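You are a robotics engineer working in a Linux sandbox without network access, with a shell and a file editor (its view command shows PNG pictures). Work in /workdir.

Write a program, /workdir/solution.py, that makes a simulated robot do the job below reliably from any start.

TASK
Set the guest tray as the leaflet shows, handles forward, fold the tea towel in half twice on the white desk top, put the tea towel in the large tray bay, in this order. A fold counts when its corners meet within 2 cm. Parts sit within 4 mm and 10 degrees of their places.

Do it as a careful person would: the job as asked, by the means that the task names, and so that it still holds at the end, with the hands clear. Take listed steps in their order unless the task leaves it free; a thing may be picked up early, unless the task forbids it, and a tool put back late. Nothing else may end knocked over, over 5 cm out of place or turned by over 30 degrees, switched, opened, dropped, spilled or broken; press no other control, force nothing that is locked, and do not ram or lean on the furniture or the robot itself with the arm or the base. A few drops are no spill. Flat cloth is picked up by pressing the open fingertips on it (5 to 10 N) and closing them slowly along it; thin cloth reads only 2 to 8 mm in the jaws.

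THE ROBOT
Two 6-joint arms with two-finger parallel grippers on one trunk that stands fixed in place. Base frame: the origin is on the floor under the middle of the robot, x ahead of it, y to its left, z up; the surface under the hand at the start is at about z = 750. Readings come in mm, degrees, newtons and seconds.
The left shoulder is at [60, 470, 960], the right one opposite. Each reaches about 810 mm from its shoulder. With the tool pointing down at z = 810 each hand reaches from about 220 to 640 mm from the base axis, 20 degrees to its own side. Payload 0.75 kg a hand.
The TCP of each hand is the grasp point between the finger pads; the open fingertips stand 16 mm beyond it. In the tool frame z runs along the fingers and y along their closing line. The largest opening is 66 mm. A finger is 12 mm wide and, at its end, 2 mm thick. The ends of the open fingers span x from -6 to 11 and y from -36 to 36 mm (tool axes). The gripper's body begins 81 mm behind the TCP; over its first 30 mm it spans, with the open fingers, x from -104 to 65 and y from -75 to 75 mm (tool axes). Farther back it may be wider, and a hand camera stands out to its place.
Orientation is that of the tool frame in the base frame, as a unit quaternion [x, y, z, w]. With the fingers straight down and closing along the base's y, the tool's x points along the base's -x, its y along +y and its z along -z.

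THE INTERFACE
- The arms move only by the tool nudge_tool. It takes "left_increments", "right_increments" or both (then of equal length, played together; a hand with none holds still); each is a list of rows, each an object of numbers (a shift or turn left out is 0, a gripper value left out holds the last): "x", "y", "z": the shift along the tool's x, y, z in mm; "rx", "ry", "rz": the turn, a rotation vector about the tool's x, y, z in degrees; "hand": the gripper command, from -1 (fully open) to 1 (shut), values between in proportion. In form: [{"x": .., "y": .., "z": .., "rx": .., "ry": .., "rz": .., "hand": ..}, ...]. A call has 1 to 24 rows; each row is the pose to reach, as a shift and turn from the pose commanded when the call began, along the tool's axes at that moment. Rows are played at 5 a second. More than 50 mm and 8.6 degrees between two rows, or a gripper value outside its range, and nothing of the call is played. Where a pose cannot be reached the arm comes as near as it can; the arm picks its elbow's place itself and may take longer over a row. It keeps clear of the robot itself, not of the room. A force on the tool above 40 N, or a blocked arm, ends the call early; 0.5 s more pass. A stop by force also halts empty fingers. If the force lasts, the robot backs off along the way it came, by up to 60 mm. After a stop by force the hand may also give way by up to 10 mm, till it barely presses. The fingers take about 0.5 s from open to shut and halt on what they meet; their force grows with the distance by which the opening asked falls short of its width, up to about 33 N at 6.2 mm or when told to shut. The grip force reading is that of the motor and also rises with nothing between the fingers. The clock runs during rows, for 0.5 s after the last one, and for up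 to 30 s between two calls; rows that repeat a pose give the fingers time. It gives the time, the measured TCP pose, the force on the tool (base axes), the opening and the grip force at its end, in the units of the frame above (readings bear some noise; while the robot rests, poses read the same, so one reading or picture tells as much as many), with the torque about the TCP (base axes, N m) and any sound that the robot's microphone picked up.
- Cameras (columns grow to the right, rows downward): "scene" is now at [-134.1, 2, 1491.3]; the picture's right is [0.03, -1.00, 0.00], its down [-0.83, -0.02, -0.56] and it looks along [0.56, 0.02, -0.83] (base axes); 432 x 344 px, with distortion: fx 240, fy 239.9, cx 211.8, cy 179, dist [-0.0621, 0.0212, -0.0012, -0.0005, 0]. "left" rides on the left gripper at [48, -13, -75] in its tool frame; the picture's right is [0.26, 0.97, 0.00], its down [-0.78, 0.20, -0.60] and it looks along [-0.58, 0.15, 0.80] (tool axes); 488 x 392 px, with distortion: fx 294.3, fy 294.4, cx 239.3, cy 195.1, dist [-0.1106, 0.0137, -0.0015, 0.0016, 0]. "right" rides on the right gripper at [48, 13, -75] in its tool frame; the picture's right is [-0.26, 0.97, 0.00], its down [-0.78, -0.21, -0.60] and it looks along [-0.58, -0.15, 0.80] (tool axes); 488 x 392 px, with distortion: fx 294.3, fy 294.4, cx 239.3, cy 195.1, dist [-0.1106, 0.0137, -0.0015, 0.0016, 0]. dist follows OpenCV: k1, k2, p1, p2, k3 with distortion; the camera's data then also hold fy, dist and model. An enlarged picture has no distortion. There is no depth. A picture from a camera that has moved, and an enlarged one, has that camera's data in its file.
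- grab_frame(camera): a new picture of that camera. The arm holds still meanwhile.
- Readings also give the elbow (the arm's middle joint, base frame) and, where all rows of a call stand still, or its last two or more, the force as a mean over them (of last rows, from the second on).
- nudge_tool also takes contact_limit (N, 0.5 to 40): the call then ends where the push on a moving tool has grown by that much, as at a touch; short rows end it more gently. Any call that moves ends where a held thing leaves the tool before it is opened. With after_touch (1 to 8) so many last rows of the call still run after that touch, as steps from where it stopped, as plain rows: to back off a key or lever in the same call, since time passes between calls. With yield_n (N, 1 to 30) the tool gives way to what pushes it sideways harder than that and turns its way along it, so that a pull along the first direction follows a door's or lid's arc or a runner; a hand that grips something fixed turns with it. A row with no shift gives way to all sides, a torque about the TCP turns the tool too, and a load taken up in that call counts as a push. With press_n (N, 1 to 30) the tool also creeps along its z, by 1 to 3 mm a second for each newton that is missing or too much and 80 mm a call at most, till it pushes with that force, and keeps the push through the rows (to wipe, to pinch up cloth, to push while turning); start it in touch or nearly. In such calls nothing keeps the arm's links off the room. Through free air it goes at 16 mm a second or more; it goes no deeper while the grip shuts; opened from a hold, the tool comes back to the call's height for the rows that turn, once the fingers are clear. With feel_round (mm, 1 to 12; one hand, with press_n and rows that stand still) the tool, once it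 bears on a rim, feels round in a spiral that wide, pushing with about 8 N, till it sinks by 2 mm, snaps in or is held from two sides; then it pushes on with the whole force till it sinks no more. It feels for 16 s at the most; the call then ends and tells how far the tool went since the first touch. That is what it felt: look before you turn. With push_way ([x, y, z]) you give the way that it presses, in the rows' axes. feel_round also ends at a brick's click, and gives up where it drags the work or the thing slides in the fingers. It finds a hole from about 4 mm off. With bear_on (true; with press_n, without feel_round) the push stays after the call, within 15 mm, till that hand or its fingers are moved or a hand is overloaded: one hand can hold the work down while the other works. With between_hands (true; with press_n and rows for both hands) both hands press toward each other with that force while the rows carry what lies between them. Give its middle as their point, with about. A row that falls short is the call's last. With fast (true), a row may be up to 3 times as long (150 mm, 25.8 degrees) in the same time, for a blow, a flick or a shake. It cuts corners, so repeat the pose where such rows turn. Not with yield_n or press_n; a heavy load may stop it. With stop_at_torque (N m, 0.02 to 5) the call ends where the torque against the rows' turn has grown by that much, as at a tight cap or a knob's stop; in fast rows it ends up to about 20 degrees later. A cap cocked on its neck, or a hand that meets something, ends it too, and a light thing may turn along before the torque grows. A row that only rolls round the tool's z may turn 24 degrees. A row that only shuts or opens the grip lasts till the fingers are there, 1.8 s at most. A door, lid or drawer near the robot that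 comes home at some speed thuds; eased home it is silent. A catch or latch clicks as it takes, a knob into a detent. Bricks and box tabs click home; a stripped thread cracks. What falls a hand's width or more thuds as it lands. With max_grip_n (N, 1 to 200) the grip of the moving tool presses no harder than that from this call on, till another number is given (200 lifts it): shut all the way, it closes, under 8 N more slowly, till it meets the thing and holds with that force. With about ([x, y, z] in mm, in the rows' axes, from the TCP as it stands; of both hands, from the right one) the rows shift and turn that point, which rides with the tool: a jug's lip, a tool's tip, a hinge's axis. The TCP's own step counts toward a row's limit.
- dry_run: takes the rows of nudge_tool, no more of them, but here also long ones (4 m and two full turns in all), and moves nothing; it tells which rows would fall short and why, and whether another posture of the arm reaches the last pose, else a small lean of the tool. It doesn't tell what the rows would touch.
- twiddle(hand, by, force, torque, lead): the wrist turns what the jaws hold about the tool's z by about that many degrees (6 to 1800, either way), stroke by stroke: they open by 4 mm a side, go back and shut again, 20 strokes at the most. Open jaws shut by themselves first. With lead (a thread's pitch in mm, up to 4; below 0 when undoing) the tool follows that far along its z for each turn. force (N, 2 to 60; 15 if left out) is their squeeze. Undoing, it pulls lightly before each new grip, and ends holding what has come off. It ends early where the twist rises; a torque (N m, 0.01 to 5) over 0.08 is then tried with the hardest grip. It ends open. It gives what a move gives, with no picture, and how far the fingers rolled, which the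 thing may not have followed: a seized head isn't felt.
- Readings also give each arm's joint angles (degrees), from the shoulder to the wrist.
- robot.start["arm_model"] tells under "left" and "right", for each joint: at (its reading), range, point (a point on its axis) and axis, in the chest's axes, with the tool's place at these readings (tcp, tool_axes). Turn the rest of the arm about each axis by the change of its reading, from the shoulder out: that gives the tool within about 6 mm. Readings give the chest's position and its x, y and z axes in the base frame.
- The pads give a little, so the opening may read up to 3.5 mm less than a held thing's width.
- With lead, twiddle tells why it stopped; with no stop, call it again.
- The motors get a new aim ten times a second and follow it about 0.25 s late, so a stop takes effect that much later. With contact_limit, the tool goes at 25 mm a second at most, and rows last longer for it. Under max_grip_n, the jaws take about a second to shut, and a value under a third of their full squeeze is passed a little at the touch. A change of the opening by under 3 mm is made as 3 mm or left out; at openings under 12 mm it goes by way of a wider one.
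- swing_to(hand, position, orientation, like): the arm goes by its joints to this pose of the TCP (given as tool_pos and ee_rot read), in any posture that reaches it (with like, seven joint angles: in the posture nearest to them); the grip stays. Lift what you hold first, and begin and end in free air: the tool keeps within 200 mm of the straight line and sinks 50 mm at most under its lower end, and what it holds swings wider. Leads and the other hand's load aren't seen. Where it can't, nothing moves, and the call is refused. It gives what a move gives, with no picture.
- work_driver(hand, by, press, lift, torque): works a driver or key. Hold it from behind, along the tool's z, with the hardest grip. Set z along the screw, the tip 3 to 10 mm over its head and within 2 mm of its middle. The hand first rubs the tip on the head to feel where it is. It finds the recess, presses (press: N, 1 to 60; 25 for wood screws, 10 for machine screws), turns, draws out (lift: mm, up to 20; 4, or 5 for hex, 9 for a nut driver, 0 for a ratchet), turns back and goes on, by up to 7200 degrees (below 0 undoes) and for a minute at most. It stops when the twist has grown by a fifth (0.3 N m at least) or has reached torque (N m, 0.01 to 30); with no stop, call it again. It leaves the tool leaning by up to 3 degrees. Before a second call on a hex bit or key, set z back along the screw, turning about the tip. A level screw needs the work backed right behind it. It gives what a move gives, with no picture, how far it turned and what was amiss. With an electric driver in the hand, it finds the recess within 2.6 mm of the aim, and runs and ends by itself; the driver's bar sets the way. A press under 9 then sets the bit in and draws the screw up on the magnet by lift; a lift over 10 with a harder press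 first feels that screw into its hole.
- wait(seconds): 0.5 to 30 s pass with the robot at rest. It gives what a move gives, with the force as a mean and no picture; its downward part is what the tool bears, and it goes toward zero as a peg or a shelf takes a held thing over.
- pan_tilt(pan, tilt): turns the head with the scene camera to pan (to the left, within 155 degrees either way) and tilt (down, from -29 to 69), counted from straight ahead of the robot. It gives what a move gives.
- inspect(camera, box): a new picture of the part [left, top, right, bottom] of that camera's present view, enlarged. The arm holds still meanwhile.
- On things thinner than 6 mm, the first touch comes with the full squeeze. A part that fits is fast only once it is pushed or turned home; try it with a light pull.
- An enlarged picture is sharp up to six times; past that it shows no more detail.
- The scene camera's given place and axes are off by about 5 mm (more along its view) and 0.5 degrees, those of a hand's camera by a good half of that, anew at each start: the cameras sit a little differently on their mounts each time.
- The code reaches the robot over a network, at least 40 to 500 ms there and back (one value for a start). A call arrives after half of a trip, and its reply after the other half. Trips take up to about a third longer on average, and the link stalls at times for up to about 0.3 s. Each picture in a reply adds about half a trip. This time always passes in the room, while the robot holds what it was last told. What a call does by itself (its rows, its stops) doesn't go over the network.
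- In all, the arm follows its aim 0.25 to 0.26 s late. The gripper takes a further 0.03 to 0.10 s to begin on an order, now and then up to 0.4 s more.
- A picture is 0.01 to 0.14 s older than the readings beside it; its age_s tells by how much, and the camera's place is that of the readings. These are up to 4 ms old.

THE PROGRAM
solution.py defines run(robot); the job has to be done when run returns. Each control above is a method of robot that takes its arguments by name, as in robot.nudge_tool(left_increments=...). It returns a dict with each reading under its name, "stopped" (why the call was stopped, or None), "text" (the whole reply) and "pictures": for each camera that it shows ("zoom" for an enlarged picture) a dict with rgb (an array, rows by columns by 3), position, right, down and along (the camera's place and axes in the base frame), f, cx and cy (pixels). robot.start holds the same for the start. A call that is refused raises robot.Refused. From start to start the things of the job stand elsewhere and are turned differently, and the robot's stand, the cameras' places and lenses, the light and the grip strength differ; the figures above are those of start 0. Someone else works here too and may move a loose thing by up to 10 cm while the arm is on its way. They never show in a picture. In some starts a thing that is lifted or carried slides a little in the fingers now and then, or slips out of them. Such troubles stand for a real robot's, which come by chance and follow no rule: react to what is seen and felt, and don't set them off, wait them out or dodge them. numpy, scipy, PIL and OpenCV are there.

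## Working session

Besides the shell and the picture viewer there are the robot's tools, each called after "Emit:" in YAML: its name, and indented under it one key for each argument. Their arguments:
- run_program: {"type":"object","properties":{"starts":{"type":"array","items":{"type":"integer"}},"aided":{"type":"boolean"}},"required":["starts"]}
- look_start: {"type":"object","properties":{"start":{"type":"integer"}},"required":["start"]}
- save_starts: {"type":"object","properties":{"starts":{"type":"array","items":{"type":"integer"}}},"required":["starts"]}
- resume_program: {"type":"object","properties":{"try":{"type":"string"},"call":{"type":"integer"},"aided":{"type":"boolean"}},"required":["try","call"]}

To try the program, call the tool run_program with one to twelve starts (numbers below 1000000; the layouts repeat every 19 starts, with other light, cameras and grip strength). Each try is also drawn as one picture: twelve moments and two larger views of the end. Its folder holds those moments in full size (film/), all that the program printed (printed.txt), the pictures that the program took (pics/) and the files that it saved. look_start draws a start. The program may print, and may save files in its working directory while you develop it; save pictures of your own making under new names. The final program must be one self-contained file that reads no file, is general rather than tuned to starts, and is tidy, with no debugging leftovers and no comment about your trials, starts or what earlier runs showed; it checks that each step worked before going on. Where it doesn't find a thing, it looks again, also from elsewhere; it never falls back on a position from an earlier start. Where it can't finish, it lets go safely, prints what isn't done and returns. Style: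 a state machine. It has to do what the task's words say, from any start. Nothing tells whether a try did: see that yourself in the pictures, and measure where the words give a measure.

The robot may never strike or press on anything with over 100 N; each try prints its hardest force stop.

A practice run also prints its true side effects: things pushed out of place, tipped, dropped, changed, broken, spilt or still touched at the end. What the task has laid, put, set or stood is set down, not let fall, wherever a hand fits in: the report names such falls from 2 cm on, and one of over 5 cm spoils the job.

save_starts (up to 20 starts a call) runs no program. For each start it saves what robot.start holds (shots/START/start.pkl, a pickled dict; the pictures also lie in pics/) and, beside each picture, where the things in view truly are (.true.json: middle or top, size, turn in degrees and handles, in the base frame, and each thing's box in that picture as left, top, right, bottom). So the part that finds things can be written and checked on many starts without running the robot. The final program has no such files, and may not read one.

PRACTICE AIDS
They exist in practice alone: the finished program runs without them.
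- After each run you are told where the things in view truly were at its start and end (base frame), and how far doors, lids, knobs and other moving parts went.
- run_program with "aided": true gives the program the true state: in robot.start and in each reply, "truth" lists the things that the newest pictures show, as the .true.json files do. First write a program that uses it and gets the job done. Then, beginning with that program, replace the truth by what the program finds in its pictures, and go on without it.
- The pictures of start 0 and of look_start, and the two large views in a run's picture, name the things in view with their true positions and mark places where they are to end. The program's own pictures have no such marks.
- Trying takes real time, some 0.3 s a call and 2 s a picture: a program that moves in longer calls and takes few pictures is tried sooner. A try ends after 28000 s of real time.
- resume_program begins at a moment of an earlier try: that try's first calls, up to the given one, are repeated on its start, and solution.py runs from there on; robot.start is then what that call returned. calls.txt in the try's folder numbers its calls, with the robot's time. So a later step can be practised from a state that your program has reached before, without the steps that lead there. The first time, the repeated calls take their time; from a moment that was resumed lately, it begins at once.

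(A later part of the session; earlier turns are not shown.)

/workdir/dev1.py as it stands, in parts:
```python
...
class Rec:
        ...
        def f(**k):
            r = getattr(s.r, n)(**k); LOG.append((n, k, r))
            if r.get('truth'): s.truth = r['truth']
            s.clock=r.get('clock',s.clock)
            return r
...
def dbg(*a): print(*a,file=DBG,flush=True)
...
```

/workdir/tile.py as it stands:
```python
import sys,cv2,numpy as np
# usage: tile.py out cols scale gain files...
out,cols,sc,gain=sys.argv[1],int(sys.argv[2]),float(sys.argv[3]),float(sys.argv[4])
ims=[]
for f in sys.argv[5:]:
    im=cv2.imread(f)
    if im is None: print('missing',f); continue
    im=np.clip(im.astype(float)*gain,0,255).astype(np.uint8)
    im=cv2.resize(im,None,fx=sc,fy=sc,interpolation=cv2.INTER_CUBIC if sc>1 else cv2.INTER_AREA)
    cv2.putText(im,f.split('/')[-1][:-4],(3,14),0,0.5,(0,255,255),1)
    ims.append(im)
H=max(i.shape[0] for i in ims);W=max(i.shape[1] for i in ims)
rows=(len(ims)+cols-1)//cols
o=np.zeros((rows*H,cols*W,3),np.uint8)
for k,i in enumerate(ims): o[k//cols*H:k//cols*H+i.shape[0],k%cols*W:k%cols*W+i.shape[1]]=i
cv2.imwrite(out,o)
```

Emit:
run_program:
  starts: [210,229,248,267,286,305,324,343,362,381,400,419]
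  aided: true

```text
start 210: the program ran to its end; ended at 181 s after 102 calls; force stops 0; side effects: none; picture: runs/014_start210/film.png
truly, at the start (base frame, mm): guest tray middle [415.0, 36.0, 760.0], turned -87.0 degrees; red cup holder middle [460.0, -414.0, 770.0], turned 89.0 degrees; small white cup middle [322.0, -282.0, 786.0], turned -82.0 degrees; yellow cup holder middle [599.0, -400.0, 770.0], turned -87.0 degrees; small white cup middle [362.0, -413.0, 780.0], turned -138.0 degrees; green cup holder middle [540.0, -195.0, 776.0], turned 180.0 degrees; small white cup middle [484.0, -293.0, 786.0], turned 28.0 degrees; blue cup holder middle [376.0, -195.0, 776.0], turned 180.0 degrees; small white cup middle [460.0, -173.0, 786.0], turned 16.0 degrees; tea towel middle [515.0, 358.0, 751.0], its own corners [[315.0, 513.0, 752.0], [301.0, 219.0, 751.0], [718.0, 202.0, 754.0], [727.0, 500.0, 752.0]], 99% lying open; white desk top top [507.0, 34.0, 750.0], turned -90.0 degrees; large tray bay top [361.0, 33.0, 755.0], turned -87.0 degrees; cup board middle [414.0, -250.0, 753.0], turned -90.0 degrees; tray leaflet middle [702.0, -59.0, 883.0], turned -88.0 degrees
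truly, at the end (base frame, mm): guest tray middle [415.0, 36.0, 760.0], turned -87.0 degrees; red cup holder middle [460.0, -414.0, 770.0], turned 89.0 degrees; small white cup middle [322.0, -282.0, 786.0], turned -82.0 degrees; yellow cup holder middle [599.0, -400.0, 770.0], turned -87.0 degrees; small white cup middle [362.0, -413.0, 780.0], turned -138.0 degrees; green cup holder middle [540.0, -195.0, 776.0], turned 180.0 degrees; small white cup middle [484.0, -293.0, 786.0], turned 28.0 degrees; blue cup holder middle [376.0, -195.0, 776.0], turned 180.0 degrees; small white cup middle [460.0, -173.0, 786.0], turned 16.0 degrees; tea towel middle [395.0, 452.0, 756.0], its own corners [[475.0, 508.0, 751.0], [459.0, 496.0, 751.0], [516.0, 515.0, 751.0], [521.0, 501.0, 751.0]], 27% lying open; white desk top top [507.0, 34.0, 750.0], turned -90.0 degrees; large tray bay top [361.0, 33.0, 755.0], turned -87.0 degrees; cup board middle [414.0, -250.0, 753.0], turned -90.0 degrees; tray leaflet middle [702.0, -59.0, 883.0], turned -88.0 degrees
real 630 cpu 5

start 229: the program ran to its end; ended at 178 s after 104 calls; force stops 0; side effects: none; picture: runs/014_start229/film.png
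truly, at the start (base frame, mm): guest tray middle [415.0, 36.0, 760.0], turned -87.0 degrees; red cup holder middle [460.0, -414.0, 770.0], turned 89.0 degrees; small white cup middle [322.0, -282.0, 786.0], turned -82.0 degrees; yellow cup holder middle [599.0, -400.0, 770.0], turned -87.0 degrees; small white cup middle [362.0, -413.0, 780.0], turned -138.0 degrees; green cup holder middle [540.0, -195.0, 776.0], turned 180.0 degrees; small white cup middle [484.0, -293.0, 786.0], turned 28.0 degrees; blue cup holder middle [376.0, -195.0, 776.0], turned 180.0 degrees; small white cup middle [460.0, -173.0, 786.0], turned 16.0 degrees; tea towel middle [515.0, 358.0, 751.0], its own corners [[315.0, 513.0, 752.0], [301.0, 219.0, 751.0], [718.0, 202.0, 754.0], [727.0, 500.0, 752.0]], 99% lying open; white desk top top [507.0, 34.0, 750.0], turned -90.0 degrees; large tray bay top [361.0, 33.0, 755.0], turned -87.0 degrees; cup board middle [414.0, -250.0, 753.0], turned -90.0 degrees; tray leaflet middle [702.0, -59.0, 883.0], turned -88.0 degrees
truly, at the end (base frame, mm): guest tray middle [415.0, 36.0, 760.0], turned -87.0 degrees; red cup holder middle [460.0, -414.0, 770.0], turned 89.0 degrees; small white cup middle [322.0, -282.0, 786.0], turned -82.0 degrees; yellow cup holder middle [599.0, -400.0, 770.0], turned -87.0 degrees; small white cup middle [362.0, -413.0, 780.0], turned -138.0 degrees; green cup holder middle [540.0, -195.0, 776.0], turned 180.0 degrees; small white cup middle [484.0, -293.0, 786.0], turned 28.0 degrees; blue cup holder middle [376.0, -195.0, 776.0], turned 180.0 degrees; small white cup middle [460.0, -173.0, 786.0], turned 16.0 degrees; tea towel middle [394.0, 454.0, 756.0], its own corners [[499.0, 517.0, 751.0],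 [426.0, 480.0, 751.0], [499.0, 522.0, 751.0], [507.0, 496.0, 751.0]], 26% lying open; white desk top top [507.0, 34.0, 750.0], turned -90.0 degrees; large tray bay top [361.0, 33.0, 755.0], turned -87.0 degrees; cup board middle [414.0, -250.0, 753.0], turned -90.0 degrees; tray leaflet middle [702.0, -59.0, 883.0], turned -88.0 degrees
real 682 cpu 5

start 248: the program ran to its end; ended at 187 s after 114 calls; force stops 0; side effects: none; picture: runs/014_start248/film.png
truly, at the start (base frame, mm): guest tray middle [415.0, 36.0, 760.0], turned -87.0 degrees; red cup holder middle [460.0, -414.0, 770.0], turned 89.0 degrees; small white cup middle [322.0, -282.0, 786.0], turned -82.0 degrees; yellow cup holder middle [599.0, -400.0, 770.0], turned -87.0 degrees; small white cup middle [362.0, -413.0, 780.0], turned -138.0 degrees; green cup holder middle [540.0, -195.0, 776.0], turned 180.0 degrees; small white cup middle [484.0, -293.0, 786.0], turned 28.0 degrees; blue cup holder middle [376.0, -195.0, 776.0], turned 180.0 degrees; small white cup middle [460.0, -173.0, 786.0], turned 16.0 degrees; tea towel middle [515.0, 358.0, 751.0], its own corners [[315.0, 513.0, 752.0], [301.0, 219.0, 751.0], [718.0, 202.0, 754.0], [727.0, 500.0, 752.0]], 99% lying open; white desk top top [507.0, 34.0, 750.0], turned -90.0 degrees; large tray bay top [361.0, 33.0, 755.0], turned -87.0 degrees; cup board middle [414.0, -250.0, 753.0], turned -90.0 degrees; tray leaflet middle [702.0, -59.0, 883.0], turned -88.0 degrees
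truly, at the end (base frame, mm): guest tray middle [415.0, 36.0, 760.0], turned -87.0 degrees; red cup holder middle [460.0, -414.0, 770.0], turned 89.0 degrees; small white cup middle [322.0, -282.0, 786.0], turned -82.0 degrees; yellow cup holder middle [599.0, -400.0, 770.0], turned -87.0 degrees; small white cup middle [362.0, -413.0, 780.0], turned -138.0 degrees; green cup holder middle [540.0, -195.0, 776.0], turned 180.0 degrees; small white cup middle [484.0, -293.0, 786.0], turned 28.0 degrees; blue cup holder middle [376.0, -195.0, 776.0], turned 180.0 degrees; small white cup middle [460.0, -173.0, 786.0], turned 16.0 degrees; tea towel middle [411.0, 448.0, 756.0], its own corners [[502.0, 505.0, 751.0], [473.0, 494.0, 751.0], [479.0, 512.0, 800.0], [516.0, 492.0, 770.0]], 25% lying open; white desk top top [507.0, 34.0, 750.0], turned -90.0 degrees; large tray bay top [361.0, 33.0, 755.0], turned -87.0 degrees; cup board middle [414.0, -250.0, 753.0], turned -90.0 degrees; tray leaflet middle [702.0, -59.0, 883.0], turned -88.0 degrees
real 661 cpu 6

start 267: the program ran to its end; ended at 206 s after 116 calls; force stops 0; side effects: none; picture: runs/014_start267/film.png
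truly, at the start (base frame, mm): guest tray middle [415.0, 36.0, 760.0], turned -87.0 degrees; red cup holder middle [460.0, -414.0, 770.0], turned 89.0 degrees; small white cup middle [322.0, -282.0, 786.0], turned -82.0 degrees; yellow cup holder middle [599.0, -400.0, 770.0], turned -87.0 degrees; small white cup middle [362.0, -413.0, 780.0], turned -138.0 degrees; green cup holder middle [540.0, -195.0, 776.0], turned 180.0 degrees; small white cup middle [484.0, -293.0, 786.0], turned 28.0 degrees; blue cup holder middle [376.0, -195.0, 776.0], turned 180.0 degrees; small white cup middle [460.0, -173.0, 786.0], turned 16.0 degrees; tea towel middle [515.0, 358.0, 751.0], its own corners [[315.0, 513.0, 752.0], [301.0, 219.0, 751.0], [718.0, 202.0, 754.0], [727.0, 500.0, 752.0]], 99% lying open; white desk top top [507.0, 34.0, 750.0], turned -90.0 degrees; large tray bay top [361.0, 33.0, 755.0], turned -87.0 degrees; cup board middle [414.0, -250.0, 753.0], turned -90.0 degrees
truly, at the end (base frame, mm): guest tray middle [415.0, 36.0, 760.0], turned -87.0 degrees; red cup holder middle [460.0, -414.0, 770.0], turned 89.0 degrees; small white cup middle [322.0, -282.0, 786.0], turned -82.0 degrees; yellow cup holder middle [599.0, -400.0, 770.0], turned -87.0 degrees; small white cup middle [362.0, -413.0, 780.0], turned -138.0 degrees; green cup holder middle [540.0, -195.0, 776.0], turned 180.0 degrees; small white cup middle [484.0, -293.0, 786.0], turned 28.0 degrees; blue cup holder middle [376.0, -195.0, 776.0], turned 180.0 degrees; small white cup middle [460.0, -173.0, 786.0], turned 16.0 degrees; tea towel middle [398.0, 466.0, 760.0], its own corners [[499.0, 526.0, 753.0], [427.0, 479.0, 751.0], [470.0, 539.0, 782.0], [496.0, 517.0, 753.0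]], 21% lying open; white desk top top [507.0, 34.0, 750.0], turned -90.0 degrees; large tray bay top [361.0, 33.0, 755.0], turned -87.0 degrees; cup board middle [414.0, -250.0, 753.0], turned -90.0 degrees
real 688 cpu 6

start 286: the program ran to its end; ended at 175 s after 102 calls; force stops 0; side effects: none; picture: runs/014_start286/film.png
truly, at the start (base frame, mm): guest tray middle [415.0, 36.0, 760.0], turned -87.0 degrees; red cup holder middle [460.0, -414.0, 770.0], turned 89.0 degrees; small white cup middle [322.0, -282.0, 786.0], turned -82.0 degrees; yellow cup holder middle [599.0, -400.0, 770.0], turned -87.0 degrees; small white cup middle [362.0, -413.0, 780.0], turned -138.0 degrees; green cup holder middle [540.0, -195.0, 776.0], turned 180.0 degrees; small white cup middle [484.0, -293.0, 786.0], turned 28.0 degrees; blue cup holder middle [376.0, -195.0, 776.0], turned 180.0 degrees; small white cup middle [460.0, -173.0, 786.0], turned 16.0 degrees; tea towel middle [515.0, 358.0, 751.0], its own corners [[315.0, 513.0, 752.0], [301.0, 219.0, 751.0], [718.0, 202.0, 754.0], [727.0, 500.0, 752.0]], 99% lying open; white desk top top [507.0, 34.0, 750.0], turned -90.0 degrees; large tray bay top [361.0, 33.0, 755.0], turned -87.0 degrees; cup board middle [414.0, -250.0, 753.0], turned -90.0 degrees
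truly, at the end (base frame, mm): guest tray middle [415.0, 36.0, 760.0], turned -87.0 degrees; red cup holder middle [460.0, -414.0, 770.0], turned 89.0 degrees; small white cup middle [322.0, -282.0, 786.0], turned -82.0 degrees; yellow cup holder middle [599.0, -400.0, 770.0], turned -87.0 degrees; small white cup middle [362.0, -413.0, 780.0], turned -138.0 degrees; green cup holder middle [540.0, -195.0, 776.0], turned 180.0 degrees; small white cup middle [484.0, -293.0, 786.0], turned 28.0 degrees; blue cup holder middle [376.0, -195.0, 776.0], turned 180.0 degrees; small white cup middle [460.0, -173.0, 786.0], turned 16.0 degrees; tea towel middle [380.0, 469.0, 758.0], its own corners [[489.0, 514.0, 752.0], [414.0, 516.0, 757.0], [437.0, 508.0, 814.0], [502.0, 504.0, 751.0]], 24% lying open; white desk top top [507.0, 34.0, 750.0], turned -90.0 degrees; large tray bay top [361.0, 33.0, 755.0], turned -87.0 degrees; cup board middle [414.0, -250.0, 753.0], turned -90.0 degrees
real 603 cpu 5

start 305: the program crashed; ended at 95 s after 57 calls; force stops 0; side effects: none; picture: runs/014_start305/film.png
truly, at the start (base frame, mm): guest tray middle [415.0, 36.0, 760.0], turned -87.0 degrees; red cup holder middle [460.0, -414.0, 770.0], turned 89.0 degrees; small white cup middle [322.0, -282.0, 786.0], turned -82.0 degrees; yellow cup holder middle [599.0, -400.0, 770.0], turned -87.0 degrees; small white cup middle [362.0, -413.0, 780.0], turned -138.0 degrees; green cup holder middle [540.0, -195.0, 776.0], turned 180.0 degrees; small white cup middle [484.0, -293.0, 786.0], turned 28.0 degrees; blue cup holder middle [376.0, -195.0, 776.0], turned 180.0 degrees; small white cup middle [460.0, -173.0, 786.0], turned 16.0 degrees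; tea towel middle [515.0, 358.0, 751.0], its own corners [[315.0, 513.0, 752.0], [301.0, 219.0, 751.0], [718.0, 202.0, 754.0], [727.0, 500.0, 752.0]], 99% lying open; white desk top top [507.0, 34.0, 750.0], turned -90.0 degrees; large tray bay top [361.0, 33.0, 755.0], turned -87.0 degrees; cup board middle [414.0, -250.0, 753.0], turned -90.0 degrees; tray leaflet middle [702.0, -59.0, 883.0], turned -88.0 degrees
truly, at the end (base frame, mm): guest tray middle [415.0, 36.0, 760.0], turned -87.0 degrees; red cup holder middle [460.0, -414.0, 770.0], turned 89.0 degrees; small white cup middle [322.0, -282.0, 786.0], turned -82.0 degrees; yellow cup holder middle [599.0, -400.0, 770.0], turned -87.0 degrees; small white cup middle [362.0, -413.0, 780.0], turned -138.0 degrees; green cup holder middle [540.0, -195.0, 776.0], turned 180.0 degrees; small white cup middle [484.0, -293.0, 786.0], turned 28.0 degrees; blue cup holder middle [376.0, -195.0, 776.0], turned 180.0 degrees; small white cup middle [460.0, -173.0, 786.0], turned 16.0 degrees; tea towel middle [557.0, 441.0, 754.0], its own corners [[348.0, 516.0, 752.0], [484.0, 318.0, 751.0], [679.0, 472.0, 766.0], [751.0, 533.0, 752.0]], 51% lying open; white desk top top [507.0, 34.0, 750.0], turned -90.0 degrees; large tray bay top [361.0, 33.0, 755.0], turned -87.0 degrees; cup board middle [414.0, -250.0, 753.0], turned -90.0 degrees; tray leaflet middle [702.0, -59.0, 883.0], turned -88.0 degrees
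real 240 cpu 4
Traceback (most recent call last):
  File "solution.py", line 836, in run
    try: main(Rec(robot))
         ~~~~^^^^^^^^^^^^
  File "solution.py", line 924, in main
    for far in (1,-1): c=flap(C,c,far,across,d,w,rel,short=short)
                         ~~~~^^^^^^^^^^^^^^^^^^^^^^^^^^^^^^^^^^^^
  File "solution.py", line 913, in flap
    carry(L,arch(L,t,FH,hand_yaw(bearing(out)+90*across,yaw0))); snap(C); let_go(C,rel,w,out); return away(C,'FLAP')
                                                                                                      ~~~~^^^^^^^^^^
  File "solution.py", line 850, in away
    L=C.arms['left']; L.line(raised(L.tool(),30)); C.park(L); return snap(C,tag,**k)
                      ~~~~~~^^^^^^^^^^^^^^^^^^^^^
  File "solution.py", line 229, in line
    return self.follow(lambda t: pose(start[:3, 3] + t * (goal - start)[:3, 3], start[:3, :3] @ turn(t * swivel)),
           ~~~~~~~~~~~^^^^^^^^^^^^^^^^^^^^^^^^^^^^^^^^^^^^^^^^^^^^^^^^^^^^^^^^^^^^^^^^^^^^^^^^^^^^^^^^^^^^^^^^^^^^
  File "solution.py", line 224, in follow
    return self.play(self.paced(lambda t: joints_at(t) + (1 - t) ** 2 * lag, speed), **options)
                     ~~~~~~~~~~^^^^^^^^^^^^^^^^^^^^^^^^^^^^^^^^^^^^^^^^^^^^^^^^^^^^
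  File "solution.py", line 200, in paced
    tools = [chain(self.side, joints_at(mark))[0] for mark in marks]
                              ~~~~~~~~~^^^^^^
  File "solution.py", line 224, in <lambda>
    return self.play(self.paced(lambda t: joints_at(t) + (1 - t) ** 2 * lag, speed), **options)
                                          ~~~~~~~~~^^^
  File "solution.py", line 221, in joints_at
    raise Trouble(f"the path is beyond the reach of the {self.side} arm")
<run_path>.Trouble: the path is beyond the reach of the left arm

start 324: the program ran to its end; ended at 167 s after 102 calls; force stops 0; side effects: none; picture: runs/014_start324/film.png
truly, at the start (base frame, mm): guest tray middle [415.0, 36.0, 760.0], turned -87.0 degrees; red cup holder middle [460.0, -414.0, 770.0], turned 89.0 degrees; small white cup middle [322.0, -282.0, 786.0], turned -82.0 degrees; yellow cup holder middle [599.0, -399.0, 770.0], turned -87.0 degrees; small white cup middle [362.0, -413.0, 780.0], turned -138.0 degrees; green cup holder middle [540.0, -195.0, 776.0], turned -180.0 degrees; small white cup middle [484.0, -293.0, 786.0], turned 28.0 degrees; blue cup holder middle [376.0, -195.0, 776.0], turned -180.0 degrees; small white cup middle [460.0, -173.0, 786.0], turned 16.0 degrees; tea towel middle [515.0, 358.0, 751.0], its own corners [[315.0, 513.0, 752.0], [301.0, 219.0, 751.0], [718.0, 202.0, 754.0], [727.0, 500.0, 752.0]], 99% lying open; white desk top top [507.0, 35.0, 750.0], turned -90.0 degrees; large tray bay top [361.0, 33.0, 755.0], turned -87.0 degrees; cup board middle [414.0, -250.0, 753.0], turned -90.0 degrees; tray leaflet middle [702.0, -59.0, 883.0], turned -88.0 degrees
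truly, at the end (base frame, mm): guest tray middle [415.0, 36.0, 760.0], turned -87.0 degrees; red cup holder middle [460.0, -414.0, 770.0], turned 89.0 degrees; small white cup middle [322.0, -282.0, 786.0], turned -82.0 degrees; yellow cup holder middle [599.0, -399.0, 770.0], turned -87.0 degrees; small white cup middle [362.0, -413.0, 780.0], turned -138.0 degrees; green cup holder middle [540.0, -195.0, 776.0], turned -180.0 degrees; small white cup middle [484.0, -293.0, 786.0], turned 28.0 degrees; blue cup holder middle [376.0, -195.0, 776.0], turned -180.0 degrees; small white cup middle [460.0, -173.0, 786.0], turned 16.0 degrees; tea towel middle [389.0, 421.0, 759.0], its own corners [[483.0, 460.0, 751.0], [392.0, 448.0, 751.0], [510.0, 489.0, 769.0], [514.0, 465.0, 751.0]], 26% lying open; white desk top top [507.0, 35.0, 750.0], turned -90.0 degrees; large tray bay top [361.0, 33.0, 755.0], turned -87.0 degrees; cup board middle [414.0, -250.0, 753.0], turned -90.0 degrees; tray leaflet middle [702.0, -59.0, 883.0], turned -88.0 degrees
real 561 cpu 5

start 343: the program ran to its end; ended at 174 s after 104 calls; force stops 0; side effects: none; picture: runs/014_start343/film.png
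truly, at the start (base frame, mm): guest tray middle [415.0, 36.0, 760.0], turned -87.0 degrees; red cup holder middle [460.0, -414.0, 770.0], turned 89.0 degrees; small white cup middle [322.0, -282.0, 786.0], turned -82.0 degrees; yellow cup holder middle [599.0, -399.0, 770.0], turned -87.0 degrees; small white cup middle [362.0, -413.0, 780.0], turned -138.0 degrees; green cup holder middle [540.0, -195.0, 776.0], turned -180.0 degrees; small white cup middle [484.0, -293.0, 786.0], turned 28.0 degrees; blue cup holder middle [376.0, -195.0, 776.0], turned -180.0 degrees; small white cup middle [460.0, -173.0, 786.0], turned 16.0 degrees; tea towel middle [515.0, 358.0, 751.0], its own corners [[315.0, 513.0, 752.0], [301.0, 219.0, 751.0], [718.0, 202.0, 754.0], [727.0, 500.0, 752.0]], 99% lying open; white desk top top [507.0, 35.0, 750.0], turned -90.0 degrees; large tray bay top [361.0, 33.0, 755.0], turned -87.0 degrees; cup board middle [414.0, -250.0, 753.0], turned -90.0 degrees; tray leaflet middle [702.0, -59.0, 883.0], turned -88.0 degrees
truly, at the end (base frame, mm): guest tray middle [415.0, 36.0, 760.0], turned -87.0 degrees; red cup holder middle [460.0, -414.0, 770.0], turned 89.0 degrees; small white cup middle [322.0, -282.0, 786.0], turned -82.0 degrees; yellow cup holder middle [599.0, -399.0, 770.0], turned -87.0 degrees; small white cup middle [362.0, -413.0, 780.0], turned -138.0 degrees; green cup holder middle [540.0, -195.0, 776.0], turned -180.0 degrees; small white cup middle [484.0, -293.0, 786.0], turned 28.0 degrees; blue cup holder middle [376.0, -195.0, 776.0], turned -180.0 degrees; small white cup middle [460.0, -173.0, 786.0], turned 16.0 degrees; tea towel middle [396.0, 464.0, 755.0], its own corners [[490.0, 514.0, 751.0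], [438.0, 487.0, 751.0], [524.0, 521.0, 757.0], [526.0, 501.0, 751.0]], 27% lying open; white desk top top [507.0, 35.0, 750.0], turned -90.0 degrees; large tray bay top [361.0, 33.0, 755.0], turned -87.0 degrees; cup board middle [414.0, -250.0, 753.0], turned -90.0 degrees; tray leaflet middle [702.0, -59.0, 883.0], turned -88.0 degrees
real 612 cpu 5

start 362: the program crashed; ended at 95 s after 53 calls; force stops 0; side effects: towel is still touched; picture: runs/014_start362/film.png
truly, at the start (base frame, mm): guest tray middle [415.0, 36.0, 760.0], turned -87.0 degrees; red cup holder middle [460.0, -414.0, 770.0], turned 89.0 degrees; small white cup middle [322.0, -282.0, 786.0], turned -82.0 degrees; yellow cup holder middle [599.0, -400.0, 770.0], turned -87.0 degrees; small white cup middle [362.0, -413.0, 780.0], turned -138.0 degrees; green cup holder middle [540.0, -195.0, 776.0], turned 180.0 degrees; small white cup middle [484.0, -293.0, 786.0], turned 28.0 degrees; blue cup holder middle [376.0, -195.0, 776.0], turned 180.0 degrees; small white cup middle [460.0, -173.0, 786.0], turned 16.0 degrees; tea towel middle [515.0, 358.0, 751.0], its own corners [[315.0, 513.0, 752.0], [301.0, 219.0, 751.0], [718.0, 202.0, 754.0], [727.0, 500.0, 752.0]], 99% lying open; white desk top top [507.0, 34.0, 750.0], turned -90.0 degrees; large tray bay top [361.0, 33.0, 755.0], turned -87.0 degrees; cup board middle [414.0, -250.0, 753.0], turned -90.0 degrees; tray leaflet middle [702.0, -59.0, 883.0], turned -88.0 degrees
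truly, at the end (base frame, mm): guest tray middle [415.0, 36.0, 760.0], turned -87.0 degrees; red cup holder middle [460.0, -414.0, 770.0], turned 89.0 degrees; small white cup middle [322.0, -282.0, 786.0], turned -82.0 degrees; yellow cup holder middle [599.0, -400.0, 770.0], turned -87.0 degrees; small white cup middle [362.0, -413.0, 780.0], turned -138.0 degrees; green cup holder middle [540.0, -195.0, 776.0], turned 180.0 degrees; small white cup middle [484.0, -293.0, 786.0], turned 28.0 degrees; blue cup holder middle [376.0, -195.0, 776.0], turned 180.0 degrees; small white cup middle [460.0, -173.0, 786.0], turned 16.0 degrees; tea towel middle [549.0, 437.0, 753.0], its own corners [[340.0, 526.0, 752.0], [468.0, 321.0, 751.0], [720.0, 479.0, 752.0], [755.0, 504.0, 752.0]], 52% lying open; white desk top top [507.0, 34.0, 750.0], turned -90.0 degrees; large tray bay top [361.0, 33.0, 755.0], turned -87.0 degrees; cup board middle [414.0, -250.0, 753.0], turned -90.0 degrees
real 257 cpu 4
Traceback (most recent call last):
  File "solution.py", line 836, in run
    try: main(Rec(robot))
         ~~~~^^^^^^^^^^^^
  File "solution.py", line 924, in main
    for far in (1,-1): c=flap(C,c,far,across,d,w,rel,short=short)
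                         ~~~~^^^^^^^^^^^^^^^^^^^^^^^^^^^^^^^^^^^^
  File "solution.py", line 913, in flap
    carry(L,arch(L,t,FH,hand_yaw(bearing(out)+90*across,yaw0))); snap(C); let_go(C,rel,w,out); return away(C,'FLAP')
                                                                          ~~~~~~^^^^^^^^^^^^^
  File "solution.py", line 898, in let_go
    if rel==1: L.jaws(12,12); L.line(pose(25*out+8*UP)@L.tool(),6)
                              ~~~~~~^^^^^^^^^^^^^^^^^^^^^^^^^^^^^^
  File "solution.py", line 229, in line
    return self.follow(lambda t: pose(start[:3, 3] + t * (goal - start)[:3, 3], start[:3, :3] @ turn(t * swivel)),
           ~~~~~~~~~~~^^^^^^^^^^^^^^^^^^^^^^^^^^^^^^^^^^^^^^^^^^^^^^^^^^^^^^^^^^^^^^^^^^^^^^^^^^^^^^^^^^^^^^^^^^^^
  File "solution.py", line 224, in follow
    return self.play(self.paced(lambda t: joints_at(t) + (1 - t) ** 2 * lag, speed), **options)
                     ~~~~~~~~~~^^^^^^^^^^^^^^^^^^^^^^^^^^^^^^^^^^^^^^^^^^^^^^^^^^^^
  File "solution.py", line 200, in paced
    tools = [chain(self.side, joints_at(mark))[0] for mark in marks]
                              ~~~~~~~~~^^^^^^
  File "solution.py", line 224, in <lambda>
    return self.play(self.paced(lambda t: joints_at(t) + (1 - t) ** 2 * lag, speed), **options)
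                                          ~~~~~~~~~^^^
  File "solution.py", line 221, in joints_at
    raise Trouble(f"the path is beyond the reach of the {self.side} arm")
<run_path>.Trouble: the path is beyond the reach of the left arm

start 381: the program crashed; ended at 94 s after 52 calls; force stops 0; side effects: towel is still touched; picture: runs/014_start381/film.png
truly, at the start (base frame, mm): guest tray middle [415.0, 36.0, 760.0], turned -87.0 degrees; red cup holder middle [460.0, -414.0, 770.0], turned 89.0 degrees; small white cup middle [322.0, -282.0, 786.0], turned -82.0 degrees; yellow cup holder middle [599.0, -400.0, 770.0], turned -87.0 degrees; small white cup middle [362.0, -413.0, 780.0], turned -138.0 degrees; green cup holder middle [540.0, -195.0, 776.0], turned 180.0 degrees; small white cup middle [484.0, -293.0, 786.0], turned 28.0 degrees; blue cup holder middle [376.0, -195.0, 776.0], turned 180.0 degrees; small white cup middle [460.0, -173.0, 786.0], turned 16.0 degrees; tea towel middle [515.0, 358.0, 751.0], its own corners [[315.0, 513.0, 752.0], [301.0, 219.0, 751.0], [718.0, 202.0, 754.0], [727.0, 500.0, 752.0]], 99% lying open; white desk top top [507.0, 34.0, 750.0], turned -90.0 degrees; large tray bay top [361.0, 33.0, 755.0], turned -87.0 degrees; cup board middle [414.0, -250.0, 753.0], turned -90.0 degrees
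truly, at the end (base frame, mm): guest tray middle [415.0, 36.0, 760.0], turned -87.0 degrees; red cup holder middle [460.0, -414.0, 770.0], turned 89.0 degrees; small white cup middle [322.0, -282.0, 786.0], turned -82.0 degrees; yellow cup holder middle [599.0, -400.0, 770.0], turned -87.0 degrees; small white cup middle [362.0, -413.0, 780.0], turned -138.0 degrees; green cup holder middle [540.0, -195.0, 776.0], turned 180.0 degrees; small white cup middle [484.0, -293.0, 786.0], turned 28.0 degrees; blue cup holder middle [376.0, -195.0, 776.0], turned 180.0 degrees; small white cup middle [460.0, -173.0, 786.0], turned 16.0 degrees; tea towel middle [543.0, 436.0, 754.0], its own corners [[333.0, 519.0, 752.0], [445.0, 336.0, 751.0], [721.0, 480.0, 752.0], [746.0, 503.0, 752.0]], 50% lying open; white desk top top [507.0, 34.0, 750.0], turned -90.0 degrees; large tray bay top [361.0, 33.0, 755.0], turned -87.0 degrees; cup board middle [414.0, -250.0, 753.0], turned -90.0 degrees
real 229 cpu 4
Traceback (most recent call last):
  File "solution.py", line 836, in run
    try: main(Rec(robot))
         ~~~~^^^^^^^^^^^^
  File "solution.py", line 924, in main
    for far in (1,-1): c=flap(C,c,far,across,d,w,rel,short=short)
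                         ~~~~^^^^^^^^^^^^^^^^^^^^^^^^^^^^^^^^^^^^
  File "solution.py", line 913, in flap
    carry(L,arch(L,t,FH,hand_yaw(bearing(out)+90*across,yaw0))); snap(C); let_go(C,rel,w,out); return away(C,'FLAP')
                                                                          ~~~~~~^^^^^^^^^^^^^
  File "solution.py", line 898, in let_go
    if rel==1: L.jaws(12,12); L.line(pose(25*out+8*UP)@L.tool(),6)
                              ~~~~~~^^^^^^^^^^^^^^^^^^^^^^^^^^^^^^
  File "solution.py", line 229, in line
    return self.follow(lambda t: pose(start[:3, 3] + t * (goal - start)[:3, 3], start[:3, :3] @ turn(t * swivel)),
           ~~~~~~~~~~~^^^^^^^^^^^^^^^^^^^^^^^^^^^^^^^^^^^^^^^^^^^^^^^^^^^^^^^^^^^^^^^^^^^^^^^^^^^^^^^^^^^^^^^^^^^^
  File "solution.py", line 224, in follow
    return self.play(self.paced(lambda t: joints_at(t) + (1 - t) ** 2 * lag, speed), **options)
                     ~~~~~~~~~~^^^^^^^^^^^^^^^^^^^^^^^^^^^^^^^^^^^^^^^^^^^^^^^^^^^^
  File "solution.py", line 200, in paced
    tools = [chain(self.side, joints_at(mark))[0] for mark in marks]
                              ~~~~~~~~~^^^^^^
  File "solution.py", line 224, in <lambda>
    return self.play(self.paced(lambda t: joints_at(t) + (1 - t) ** 2 * lag, speed), **options)
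                                          ~~~~~~~~~^^^
  File "solution.py", line 221, in joints_at
    raise Trouble(f"the path is beyond the reach of the {self.side} arm")
<run_path>.Trouble: the path is beyond the reach of the left arm

start 400: the program ran to its end; ended at 174 s after 106 calls; force stops 0; side effects: none; picture: runs/014_start400/film.png
truly, at the start (base frame, mm): guest tray middle [415.0, 36.0, 760.0], turned -87.0 degrees; red cup holder middle [460.0, -414.0, 770.0], turned 89.0 degrees; small white cup middle [322.0, -282.0, 786.0], turned -82.0 degrees; yellow cup holder middle [599.0, -400.0, 770.0], turned -87.0 degrees; small white cup middle [362.0, -413.0, 780.0], turned -138.0 degrees; green cup holder middle [540.0, -195.0, 776.0], turned 180.0 degrees; small white cup middle [484.0, -293.0, 786.0], turned 28.0 degrees; blue cup holder middle [376.0, -195.0, 776.0], turned 180.0 degrees; small white cup middle [460.0, -173.0, 786.0], turned 16.0 degrees; tea towel middle [515.0, 358.0, 751.0], its own corners [[315.0, 513.0, 752.0], [301.0, 219.0, 751.0], [718.0, 202.0, 754.0], [727.0, 500.0, 752.0]], 99% lying open; white desk top top [507.0, 34.0, 750.0], turned -90.0 degrees; large tray bay top [361.0, 33.0, 755.0], turned -87.0 degrees; cup board middle [414.0, -250.0, 753.0], turned -90.0 degrees; tray leaflet middle [702.0, -59.0, 883.0], turned -88.0 degrees
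truly, at the end (base frame, mm): guest tray middle [415.0, 36.0, 760.0], turned -87.0 degrees; red cup holder middle [460.0, -414.0, 770.0], turned 89.0 degrees; small white cup middle [322.0, -282.0, 786.0], turned -82.0 degrees; yellow cup holder middle [599.0, -400.0, 770.0], turned -87.0 degrees; small white cup middle [362.0, -413.0, 780.0], turned -138.0 degrees; green cup holder middle [540.0, -195.0, 776.0], turned 180.0 degrees; small white cup middle [484.0, -293.0, 786.0], turned 28.0 degrees; blue cup holder middle [376.0, -195.0, 776.0], turned 180.0 degrees; small white cup middle [460.0, -173.0, 786.0], turned 16.0 degrees; tea towel middle [384.0, 451.0, 757.0], its own corners [[500.0, 497.0, 751.0], [465.0, 485.0, 751.0], [482.0, 490.0, 779.0], [503.0, 487.0, 753.0]], 24% lying open; white desk top top [507.0, 34.0, 750.0], turned -90.0 degrees; large tray bay top [361.0, 33.0, 755.0], turned -87.0 degrees; cup board middle [414.0, -250.0, 753.0], turned -90.0 degrees; tray leaflet middle [702.0, -59.0, 883.0], turned -88.0 degrees
real 581 cpu 5

start 419: the program crashed; ended at 120 s after 66 calls; force stops 0; side effects: towel is still touched; picture: runs/014_start419/film.png
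truly, at the start (base frame, mm): guest tray middle [415.0, 36.0, 760.0], turned -87.0 degrees; red cup holder middle [460.0, -414.0, 770.0], turned 89.0 degrees; small white cup middle [322.0, -282.0, 786.0], turned -82.0 degrees; yellow cup holder middle [599.0, -400.0, 770.0], turned -87.0 degrees; small white cup middle [362.0, -413.0, 780.0], turned -138.0 degrees; green cup holder middle [540.0, -195.0, 776.0], turned 180.0 degrees; small white cup middle [484.0, -293.0, 786.0], turned 28.0 degrees; blue cup holder middle [376.0, -195.0, 776.0], turned 180.0 degrees; small white cup middle [460.0, -173.0, 786.0], turned 16.0 degrees; tea towel middle [515.0, 358.0, 751.0], its own corners [[315.0, 513.0, 752.0], [301.0, 219.0, 751.0], [718.0, 202.0, 754.0], [727.0, 500.0, 752.0]], 99% lying open; white desk top top [507.0, 34.0, 750.0], turned -90.0 degrees; large tray bay top [361.0, 33.0, 755.0], turned -87.0 degrees; cup board middle [414.0, -250.0, 753.0], turned -90.0 degrees; tray leaflet middle [702.0, -59.0, 883.0], turned -88.0 degrees
truly, at the end (base frame, mm): guest tray middle [415.0, 36.0, 760.0], turned -87.0 degrees; red cup holder middle [460.0, -414.0, 770.0], turned 89.0 degrees; small white cup middle [322.0, -282.0, 786.0], turned -82.0 degrees; yellow cup holder middle [599.0, -400.0, 770.0], turned -87.0 degrees; small white cup middle [362.0, -413.0, 780.0], turned -138.0 degrees; green cup holder middle [540.0, -195.0, 776.0], turned 180.0 degrees; small white cup middle [484.0, -293.0, 786.0], turned 28.0 degrees; blue cup holder middle [376.0, -195.0, 776.0], turned 180.0 degrees; small white cup middle [460.0, -173.0, 786.0], turned 16.0 degrees; tea towel middle [543.0, 438.0, 754.0], its own corners [[334.0, 518.0, 752.0],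 [445.0, 334.0, 751.0], [722.0, 486.0, 764.0], [749.0, 503.0, 752.0]], 50% lying open; white desk top top [507.0, 34.0, 750.0], turned -90.0 degrees; large tray bay top [361.0, 33.0, 755.0], turned -87.0 degrees; cup board middle [414.0, -250.0, 753.0], turned -90.0 degrees; tray leaflet middle [702.0, -59.0, 883.0], turned -88.0 degrees
real 282 cpu 4
Traceback (most recent call last):
  File "solution.py", line 836, in run
    try: main(Rec(robot))
         ~~~~^^^^^^^^^^^^
  File "solution.py", line 924, in main
    for far in (1,-1): c=flap(C,c,far,across,d,w,rel,short=short)
                         ~~~~^^^^^^^^^^^^^^^^^^^^^^^^^^^^^^^^^^^^
  File "solution.py", line 913, in flap
    carry(L,arch(L,t,FH,hand_yaw(bearing(out)+90*across,yaw0))); snap(C); let_go(C,rel,w,out); return away(C,'FLAP')
                                                                          ~~~~~~^^^^^^^^^^^^^
  File "solution.py", line 898, in let_go
    if rel==1: L.jaws(12,12); L.line(pose(25*out+8*UP)@L.tool(),6)
                              ~~~~~~^^^^^^^^^^^^^^^^^^^^^^^^^^^^^^
  File "solution.py", line 229, in line
    return self.follow(lambda t: pose(start[:3, 3] + t * (goal - start)[:3, 3], start[:3, :3] @ turn(t * swivel)),
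           ~~~~~~~~~~~^^^^^^^^^^^^^^^^^^^^^^^^^^^^^^^^^^^^^^^^^^^^^^^^^^^^^^^^^^^^^^^^^^^^^^^^^^^^^^^^^^^^^^^^^^^^
  File "solution.py", line 224, in follow
    return self.play(self.paced(lambda t: joints_at(t) + (1 - t) ** 2 * lag, speed), **options)
                     ~~~~~~~~~~^^^^^^^^^^^^^^^^^^^^^^^^^^^^^^^^^^^^^^^^^^^^^^^^^^^^
  File "solution.py", line 200, in paced
    tools = [chain(self.side, joints_at(mark))[0] for mark in marks]
                              ~~~~~~~~~^^^^^^
  File "solution.py", line 224, in <lambda>
    return self.play(self.paced(lambda t: joints_at(t) + (1 - t) ** 2 * lag, speed), **options)
                                          ~~~~~~~~~^^^
  File "solution.py", line 221, in joints_at
    raise Trouble(f"the path is beyond the reach of the {self.side} arm")
<run_path>.Trouble: the path is beyond the reach of the left arm
```

```bash
cd /workdir && cat > cmp.py <<'E'
import sys,re,glob,numpy as np,ast
for d in sorted(glob.glob(f'runs/{sys.argv[1]}_*'),key=lambda s:int(s.split('start')[1])):
    out=[d.split('start')[1]]; last=None
    for l in open(d+'/dbg.txt'):
        if l.startswith('VARIANT'): out.append(l[8:].strip()+' |')
        if 'closed' in l: out.append('o%.1f'%float(l.split()[-1]))
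        if 'left the tool' in l or 'stopped' in l: out.append('STOP')
        m=re.match(r'  towel (\w*) (\d+) (\[\[.*\]\]) (\S+) (\S+)',l)
        if m:
            c=np.array(ast.literal_eval(m[3])); f=lambda v:'(%d,%d,%d)'%tuple(v)
            if m[1]=='FLAP': out.append('near'+f(c[1]-c[0]) if np.linalg.norm(c[1]-c[0])<120 else 'far'+f(c[2]-c[3])+' drag'+f(c[3]-mid[3]))
            if m[1]=='MID': mid=c
            if m[1] in('SECOND','BAY'): out.append(m[1]+' 1-0'+f(c[1]-c[0])+' 2-3'+f(c[2]-c[3])+' 3-0'+f(c[3]-c[0])+' max %d'%max(np.linalg.norm(a-b) for a in c for b in c)+' top '+m[5][:3])
    print(*out)
E
python3 cmp.py 014; ls runs/014_start210/pics/*.png | xargs -n1 basename | sed -n '15,60p' | tr '\n' ' '
```

```text
210 0 1 22 30 0 22 44 0 | o2.4 o2.7 far(-45,-63,27) drag(18,31,0) o2.7 near(11,-10,18) o3.3 SECOND 1-0(-16,-12,0) 2-3(-5,14,0) 3-0(46,-7,0) max 62 top 781
229 0 1 22 30 2 22 60 0 | o2.0 o2.2 far(-56,-31,42) drag(20,42,0) o1.8 near(43,-57,17) o3.2 SECOND 1-0(-73,-37,0) 2-3(-8,26,0) 3-0(8,-21,0) max 84 top 781
248 0 1 18 24 0 18 60 30 | o2.2 o2.0 far(-33,0,42) drag(25,17,0) o0.0 o1.8 near(46,-53,13) o5.2 SECOND 1-0(-29,-11,0) 2-3(-37,20,30) 3-0(14,-13,19) max 54 top 800
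267 0 1 18 24 2 18 44 30 | o2.2 o2.4 far(-41,-44,35) drag(15,40,0) o0.0 o1.9 near(46,-58,19) o4.3 SECOND 1-0(-72,-47,-2) 2-3(-26,22,29) 3-0(-3,-9,0) max 86 top 801
286 0 1 28 40 0 28 60 0 | o2.2 o2.2 far(-89,-41,12) drag(27,28,0) o2.6 near(38,-73,33) o2.9 SECOND 1-0(-75,2,5) 2-3(-65,4,63) 3-0(13,-10,-1) max 90 top 814
305 0 1 28 40 2 28 30 0 | o1.9 o2.2
324 8 1 22 30 0 22 60 30 | o2.2 o2.2 far(-79,-38,17) drag(24,20,0) o1.9 near(46,-44,20) o9.1 SECOND 1-0(-91,-12,0) 2-3(-4,24,18) 3-0(31,5,0) max 126 top 792
343 8 1 22 30 2 22 44 0 | o1.9 o2.3 far(-59,-59,24) drag(17,34,0) o2.3 near(23,-19,26) o3.0 SECOND 1-0(-52,-27,0) 2-3(-2,20,6) 3-0(36,-13,0) max 92 top 777
362 0 0 13 30 1 8 60 0 | o4.3 o2.0
381 8 0 13 30 1 8 44 30 | o2.1 o2.4
400 0 0 13 30 2 12 60 0 | o2.3 o1.7 far(-23,-16,23) drag(22,7,0) o2.3 near(10,-24,5) o3.0 SECOND 1-0(-35,-12,0) 2-3(-21,3,26) 3-0(3,-10,2) max 38 top 786
419 8 0 10 24 1 5 60 0 | o2.0 o0.0 o2.0
029_left.png 037_left.png 038_zoom.png 042_zoom.png 043_left.png 046_left.png 050_zoom.png 054_left.png 062_left.png 063_zoom.png 066_zoom.png 067_left.png 070_left.png 074_zoom.png 078_left.png 085_left.png 086_zoom.png 088_zoom.png 089_left.png 093_left.png 096_zoom.png 100_left.png 106_left.png 107_zoom.png 109_zoom.png 112_zoom.png 115_zoom.png 117_zoom.png 118_left.png 121_left.png 125_zoom.png 
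```

```bash
cd /workdir && p=runs/014_start210/pics; python3 tile.py v/a.png 5 0.7 1.3 $p/{050_zoom,062_left,066_zoom,067_left,070_left,074_zoom,085_left,088_zoom,089_left,096_zoom,107_zoom,109_zoom,112_zoom,115_zoom,125_zoom}.png; grep -v learn runs/014_start210/dbg.txt | cut -c1-125 | sed -n 4,40p
```

```text
    closed 28 g [513.7 225.4 751. ] yaw -2 off [4.5 2.6 1.3] open 2.4
  towel  30 [[316, 506, 752], [309, 209, 751], [721, 201, 754], [726, 499, 752]] 0.98 760.0 near [  -7. -297.   -1.] far [  -
    led [525.  508.2 757.8] None open 2.4
  towel  33 [[315, 514, 752], [441, 329, 751], [561, 315, 754], [731, 498, 752]] 0.53 776.0 near [ 126. -185.   -1.] far [-17
  towel MID 40 [[315, 514, 752], [440, 327, 751], [561, 313, 754], [731, 498, 752]] 0.54 776.0 near [ 125. -187.   -1.] far [
   wedge [-1.   0.5 -2. ] 56
    closed 48 g [576.2 338.6 751. ] yaw 56 off [0.4 0.1 1.9] open 2.7
  towel  50 [[315, 514, 752], [440, 326, 751], [562, 314, 764], [732, 496, 752]] 0.53 779.0 near [ 125. -188.   -1.] far [-17
    led [719.2 483.5 757.2] None open 2.7
  towel  52 [[344, 523, 752], [464, 333, 751], [698, 460, 761], [759, 513, 752]] 0.5 777.0 near [ 120. -190.   -1.] far [-61.
  towel FLAP 59 [[345, 524, 752], [465, 333, 751], [704, 466, 779], [749, 529, 752]] 0.5 779.0 near [ 120. -191.   -1.] far [
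   wedge [-2.5 -1.   1. ] 108
    closed 66 g [459.6 359.8 751. ] yaw -72 off [ 2.2 -0.9  1.3] open 2.7
  towel  68 [[345, 524, 752], [466, 336, 762], [704, 466, 778], [749, 529, 752]] 0.5 778.0 near [ 121. -188.   10.] far [-45.
    led [359.1 517.2 752.3] None open 2.4
  towel  70 [[346, 525, 751], [373, 502, 763], [705, 465, 778], [749, 529, 752]] 0.48 778.0 near [ 27. -23.  12.] far [-44. -
  towel FLAP 77 [[339, 520, 752], [350, 510, 770], [707, 464, 778], [749, 528, 752]] 0.49 778.0 near [ 11. -10.  18.] far [-4
    closed 84 g [536.6 440.5 753. ] yaw -93 off [ 2.6  0.2 -0.1] open 3.3
  towel  86 [[356, 516, 752], [367, 507, 770], [693, 460, 778], [741, 521, 752]] 0.44 784.0 near [11. -9. 18.] far [-48. -61.
    led [531.8 440.1 844.9] None open 3.3
  towel  88 [[398, 514, 752], [408, 505, 770], [642, 456, 778], [686, 519, 752]] 0.34 860.0 near [10. -9. 18.] far [-44. -63.
    led [536.  439.8 980.2] None open 3.3
    led [523.6 441.2 962.8] None open 3.3
  towel hang 91 [[504, 505, 773], [486, 497, 783], [558, 488, 766], [534, 502, 751]] 0.06 977.0 near [-18.  -8.  10.] far [ 2
    led [400.7 446.5 849.9] None open 3.3
  towel  93 [[475, 508, 751], [460, 496, 751], [528, 515, 756], [528, 505, 751]] 0.17 865.0 near [-15. -12.   0.] far [ 0. 10
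    led [308.9 452.6 758.6] None open 3.3
  towel  95 [[475, 508, 751], [459, 496, 751], [515, 515, 751], [521, 501, 751]] 0.26 782.0 near [-16. -12.   0.] far [-6. 14
  towel SECOND 102 [[475, 508, 751], [459, 496, 751], [516, 515, 751], [521, 501, 751]] 0.27 781.0 near [-16. -12.   0.] far 
spread [[-18.0, 3.0, 0.0], [-34.0, -9.0, 0.0], [23.0, 10.0, 0.0], [28.0, -4.0, 0.0]]
```

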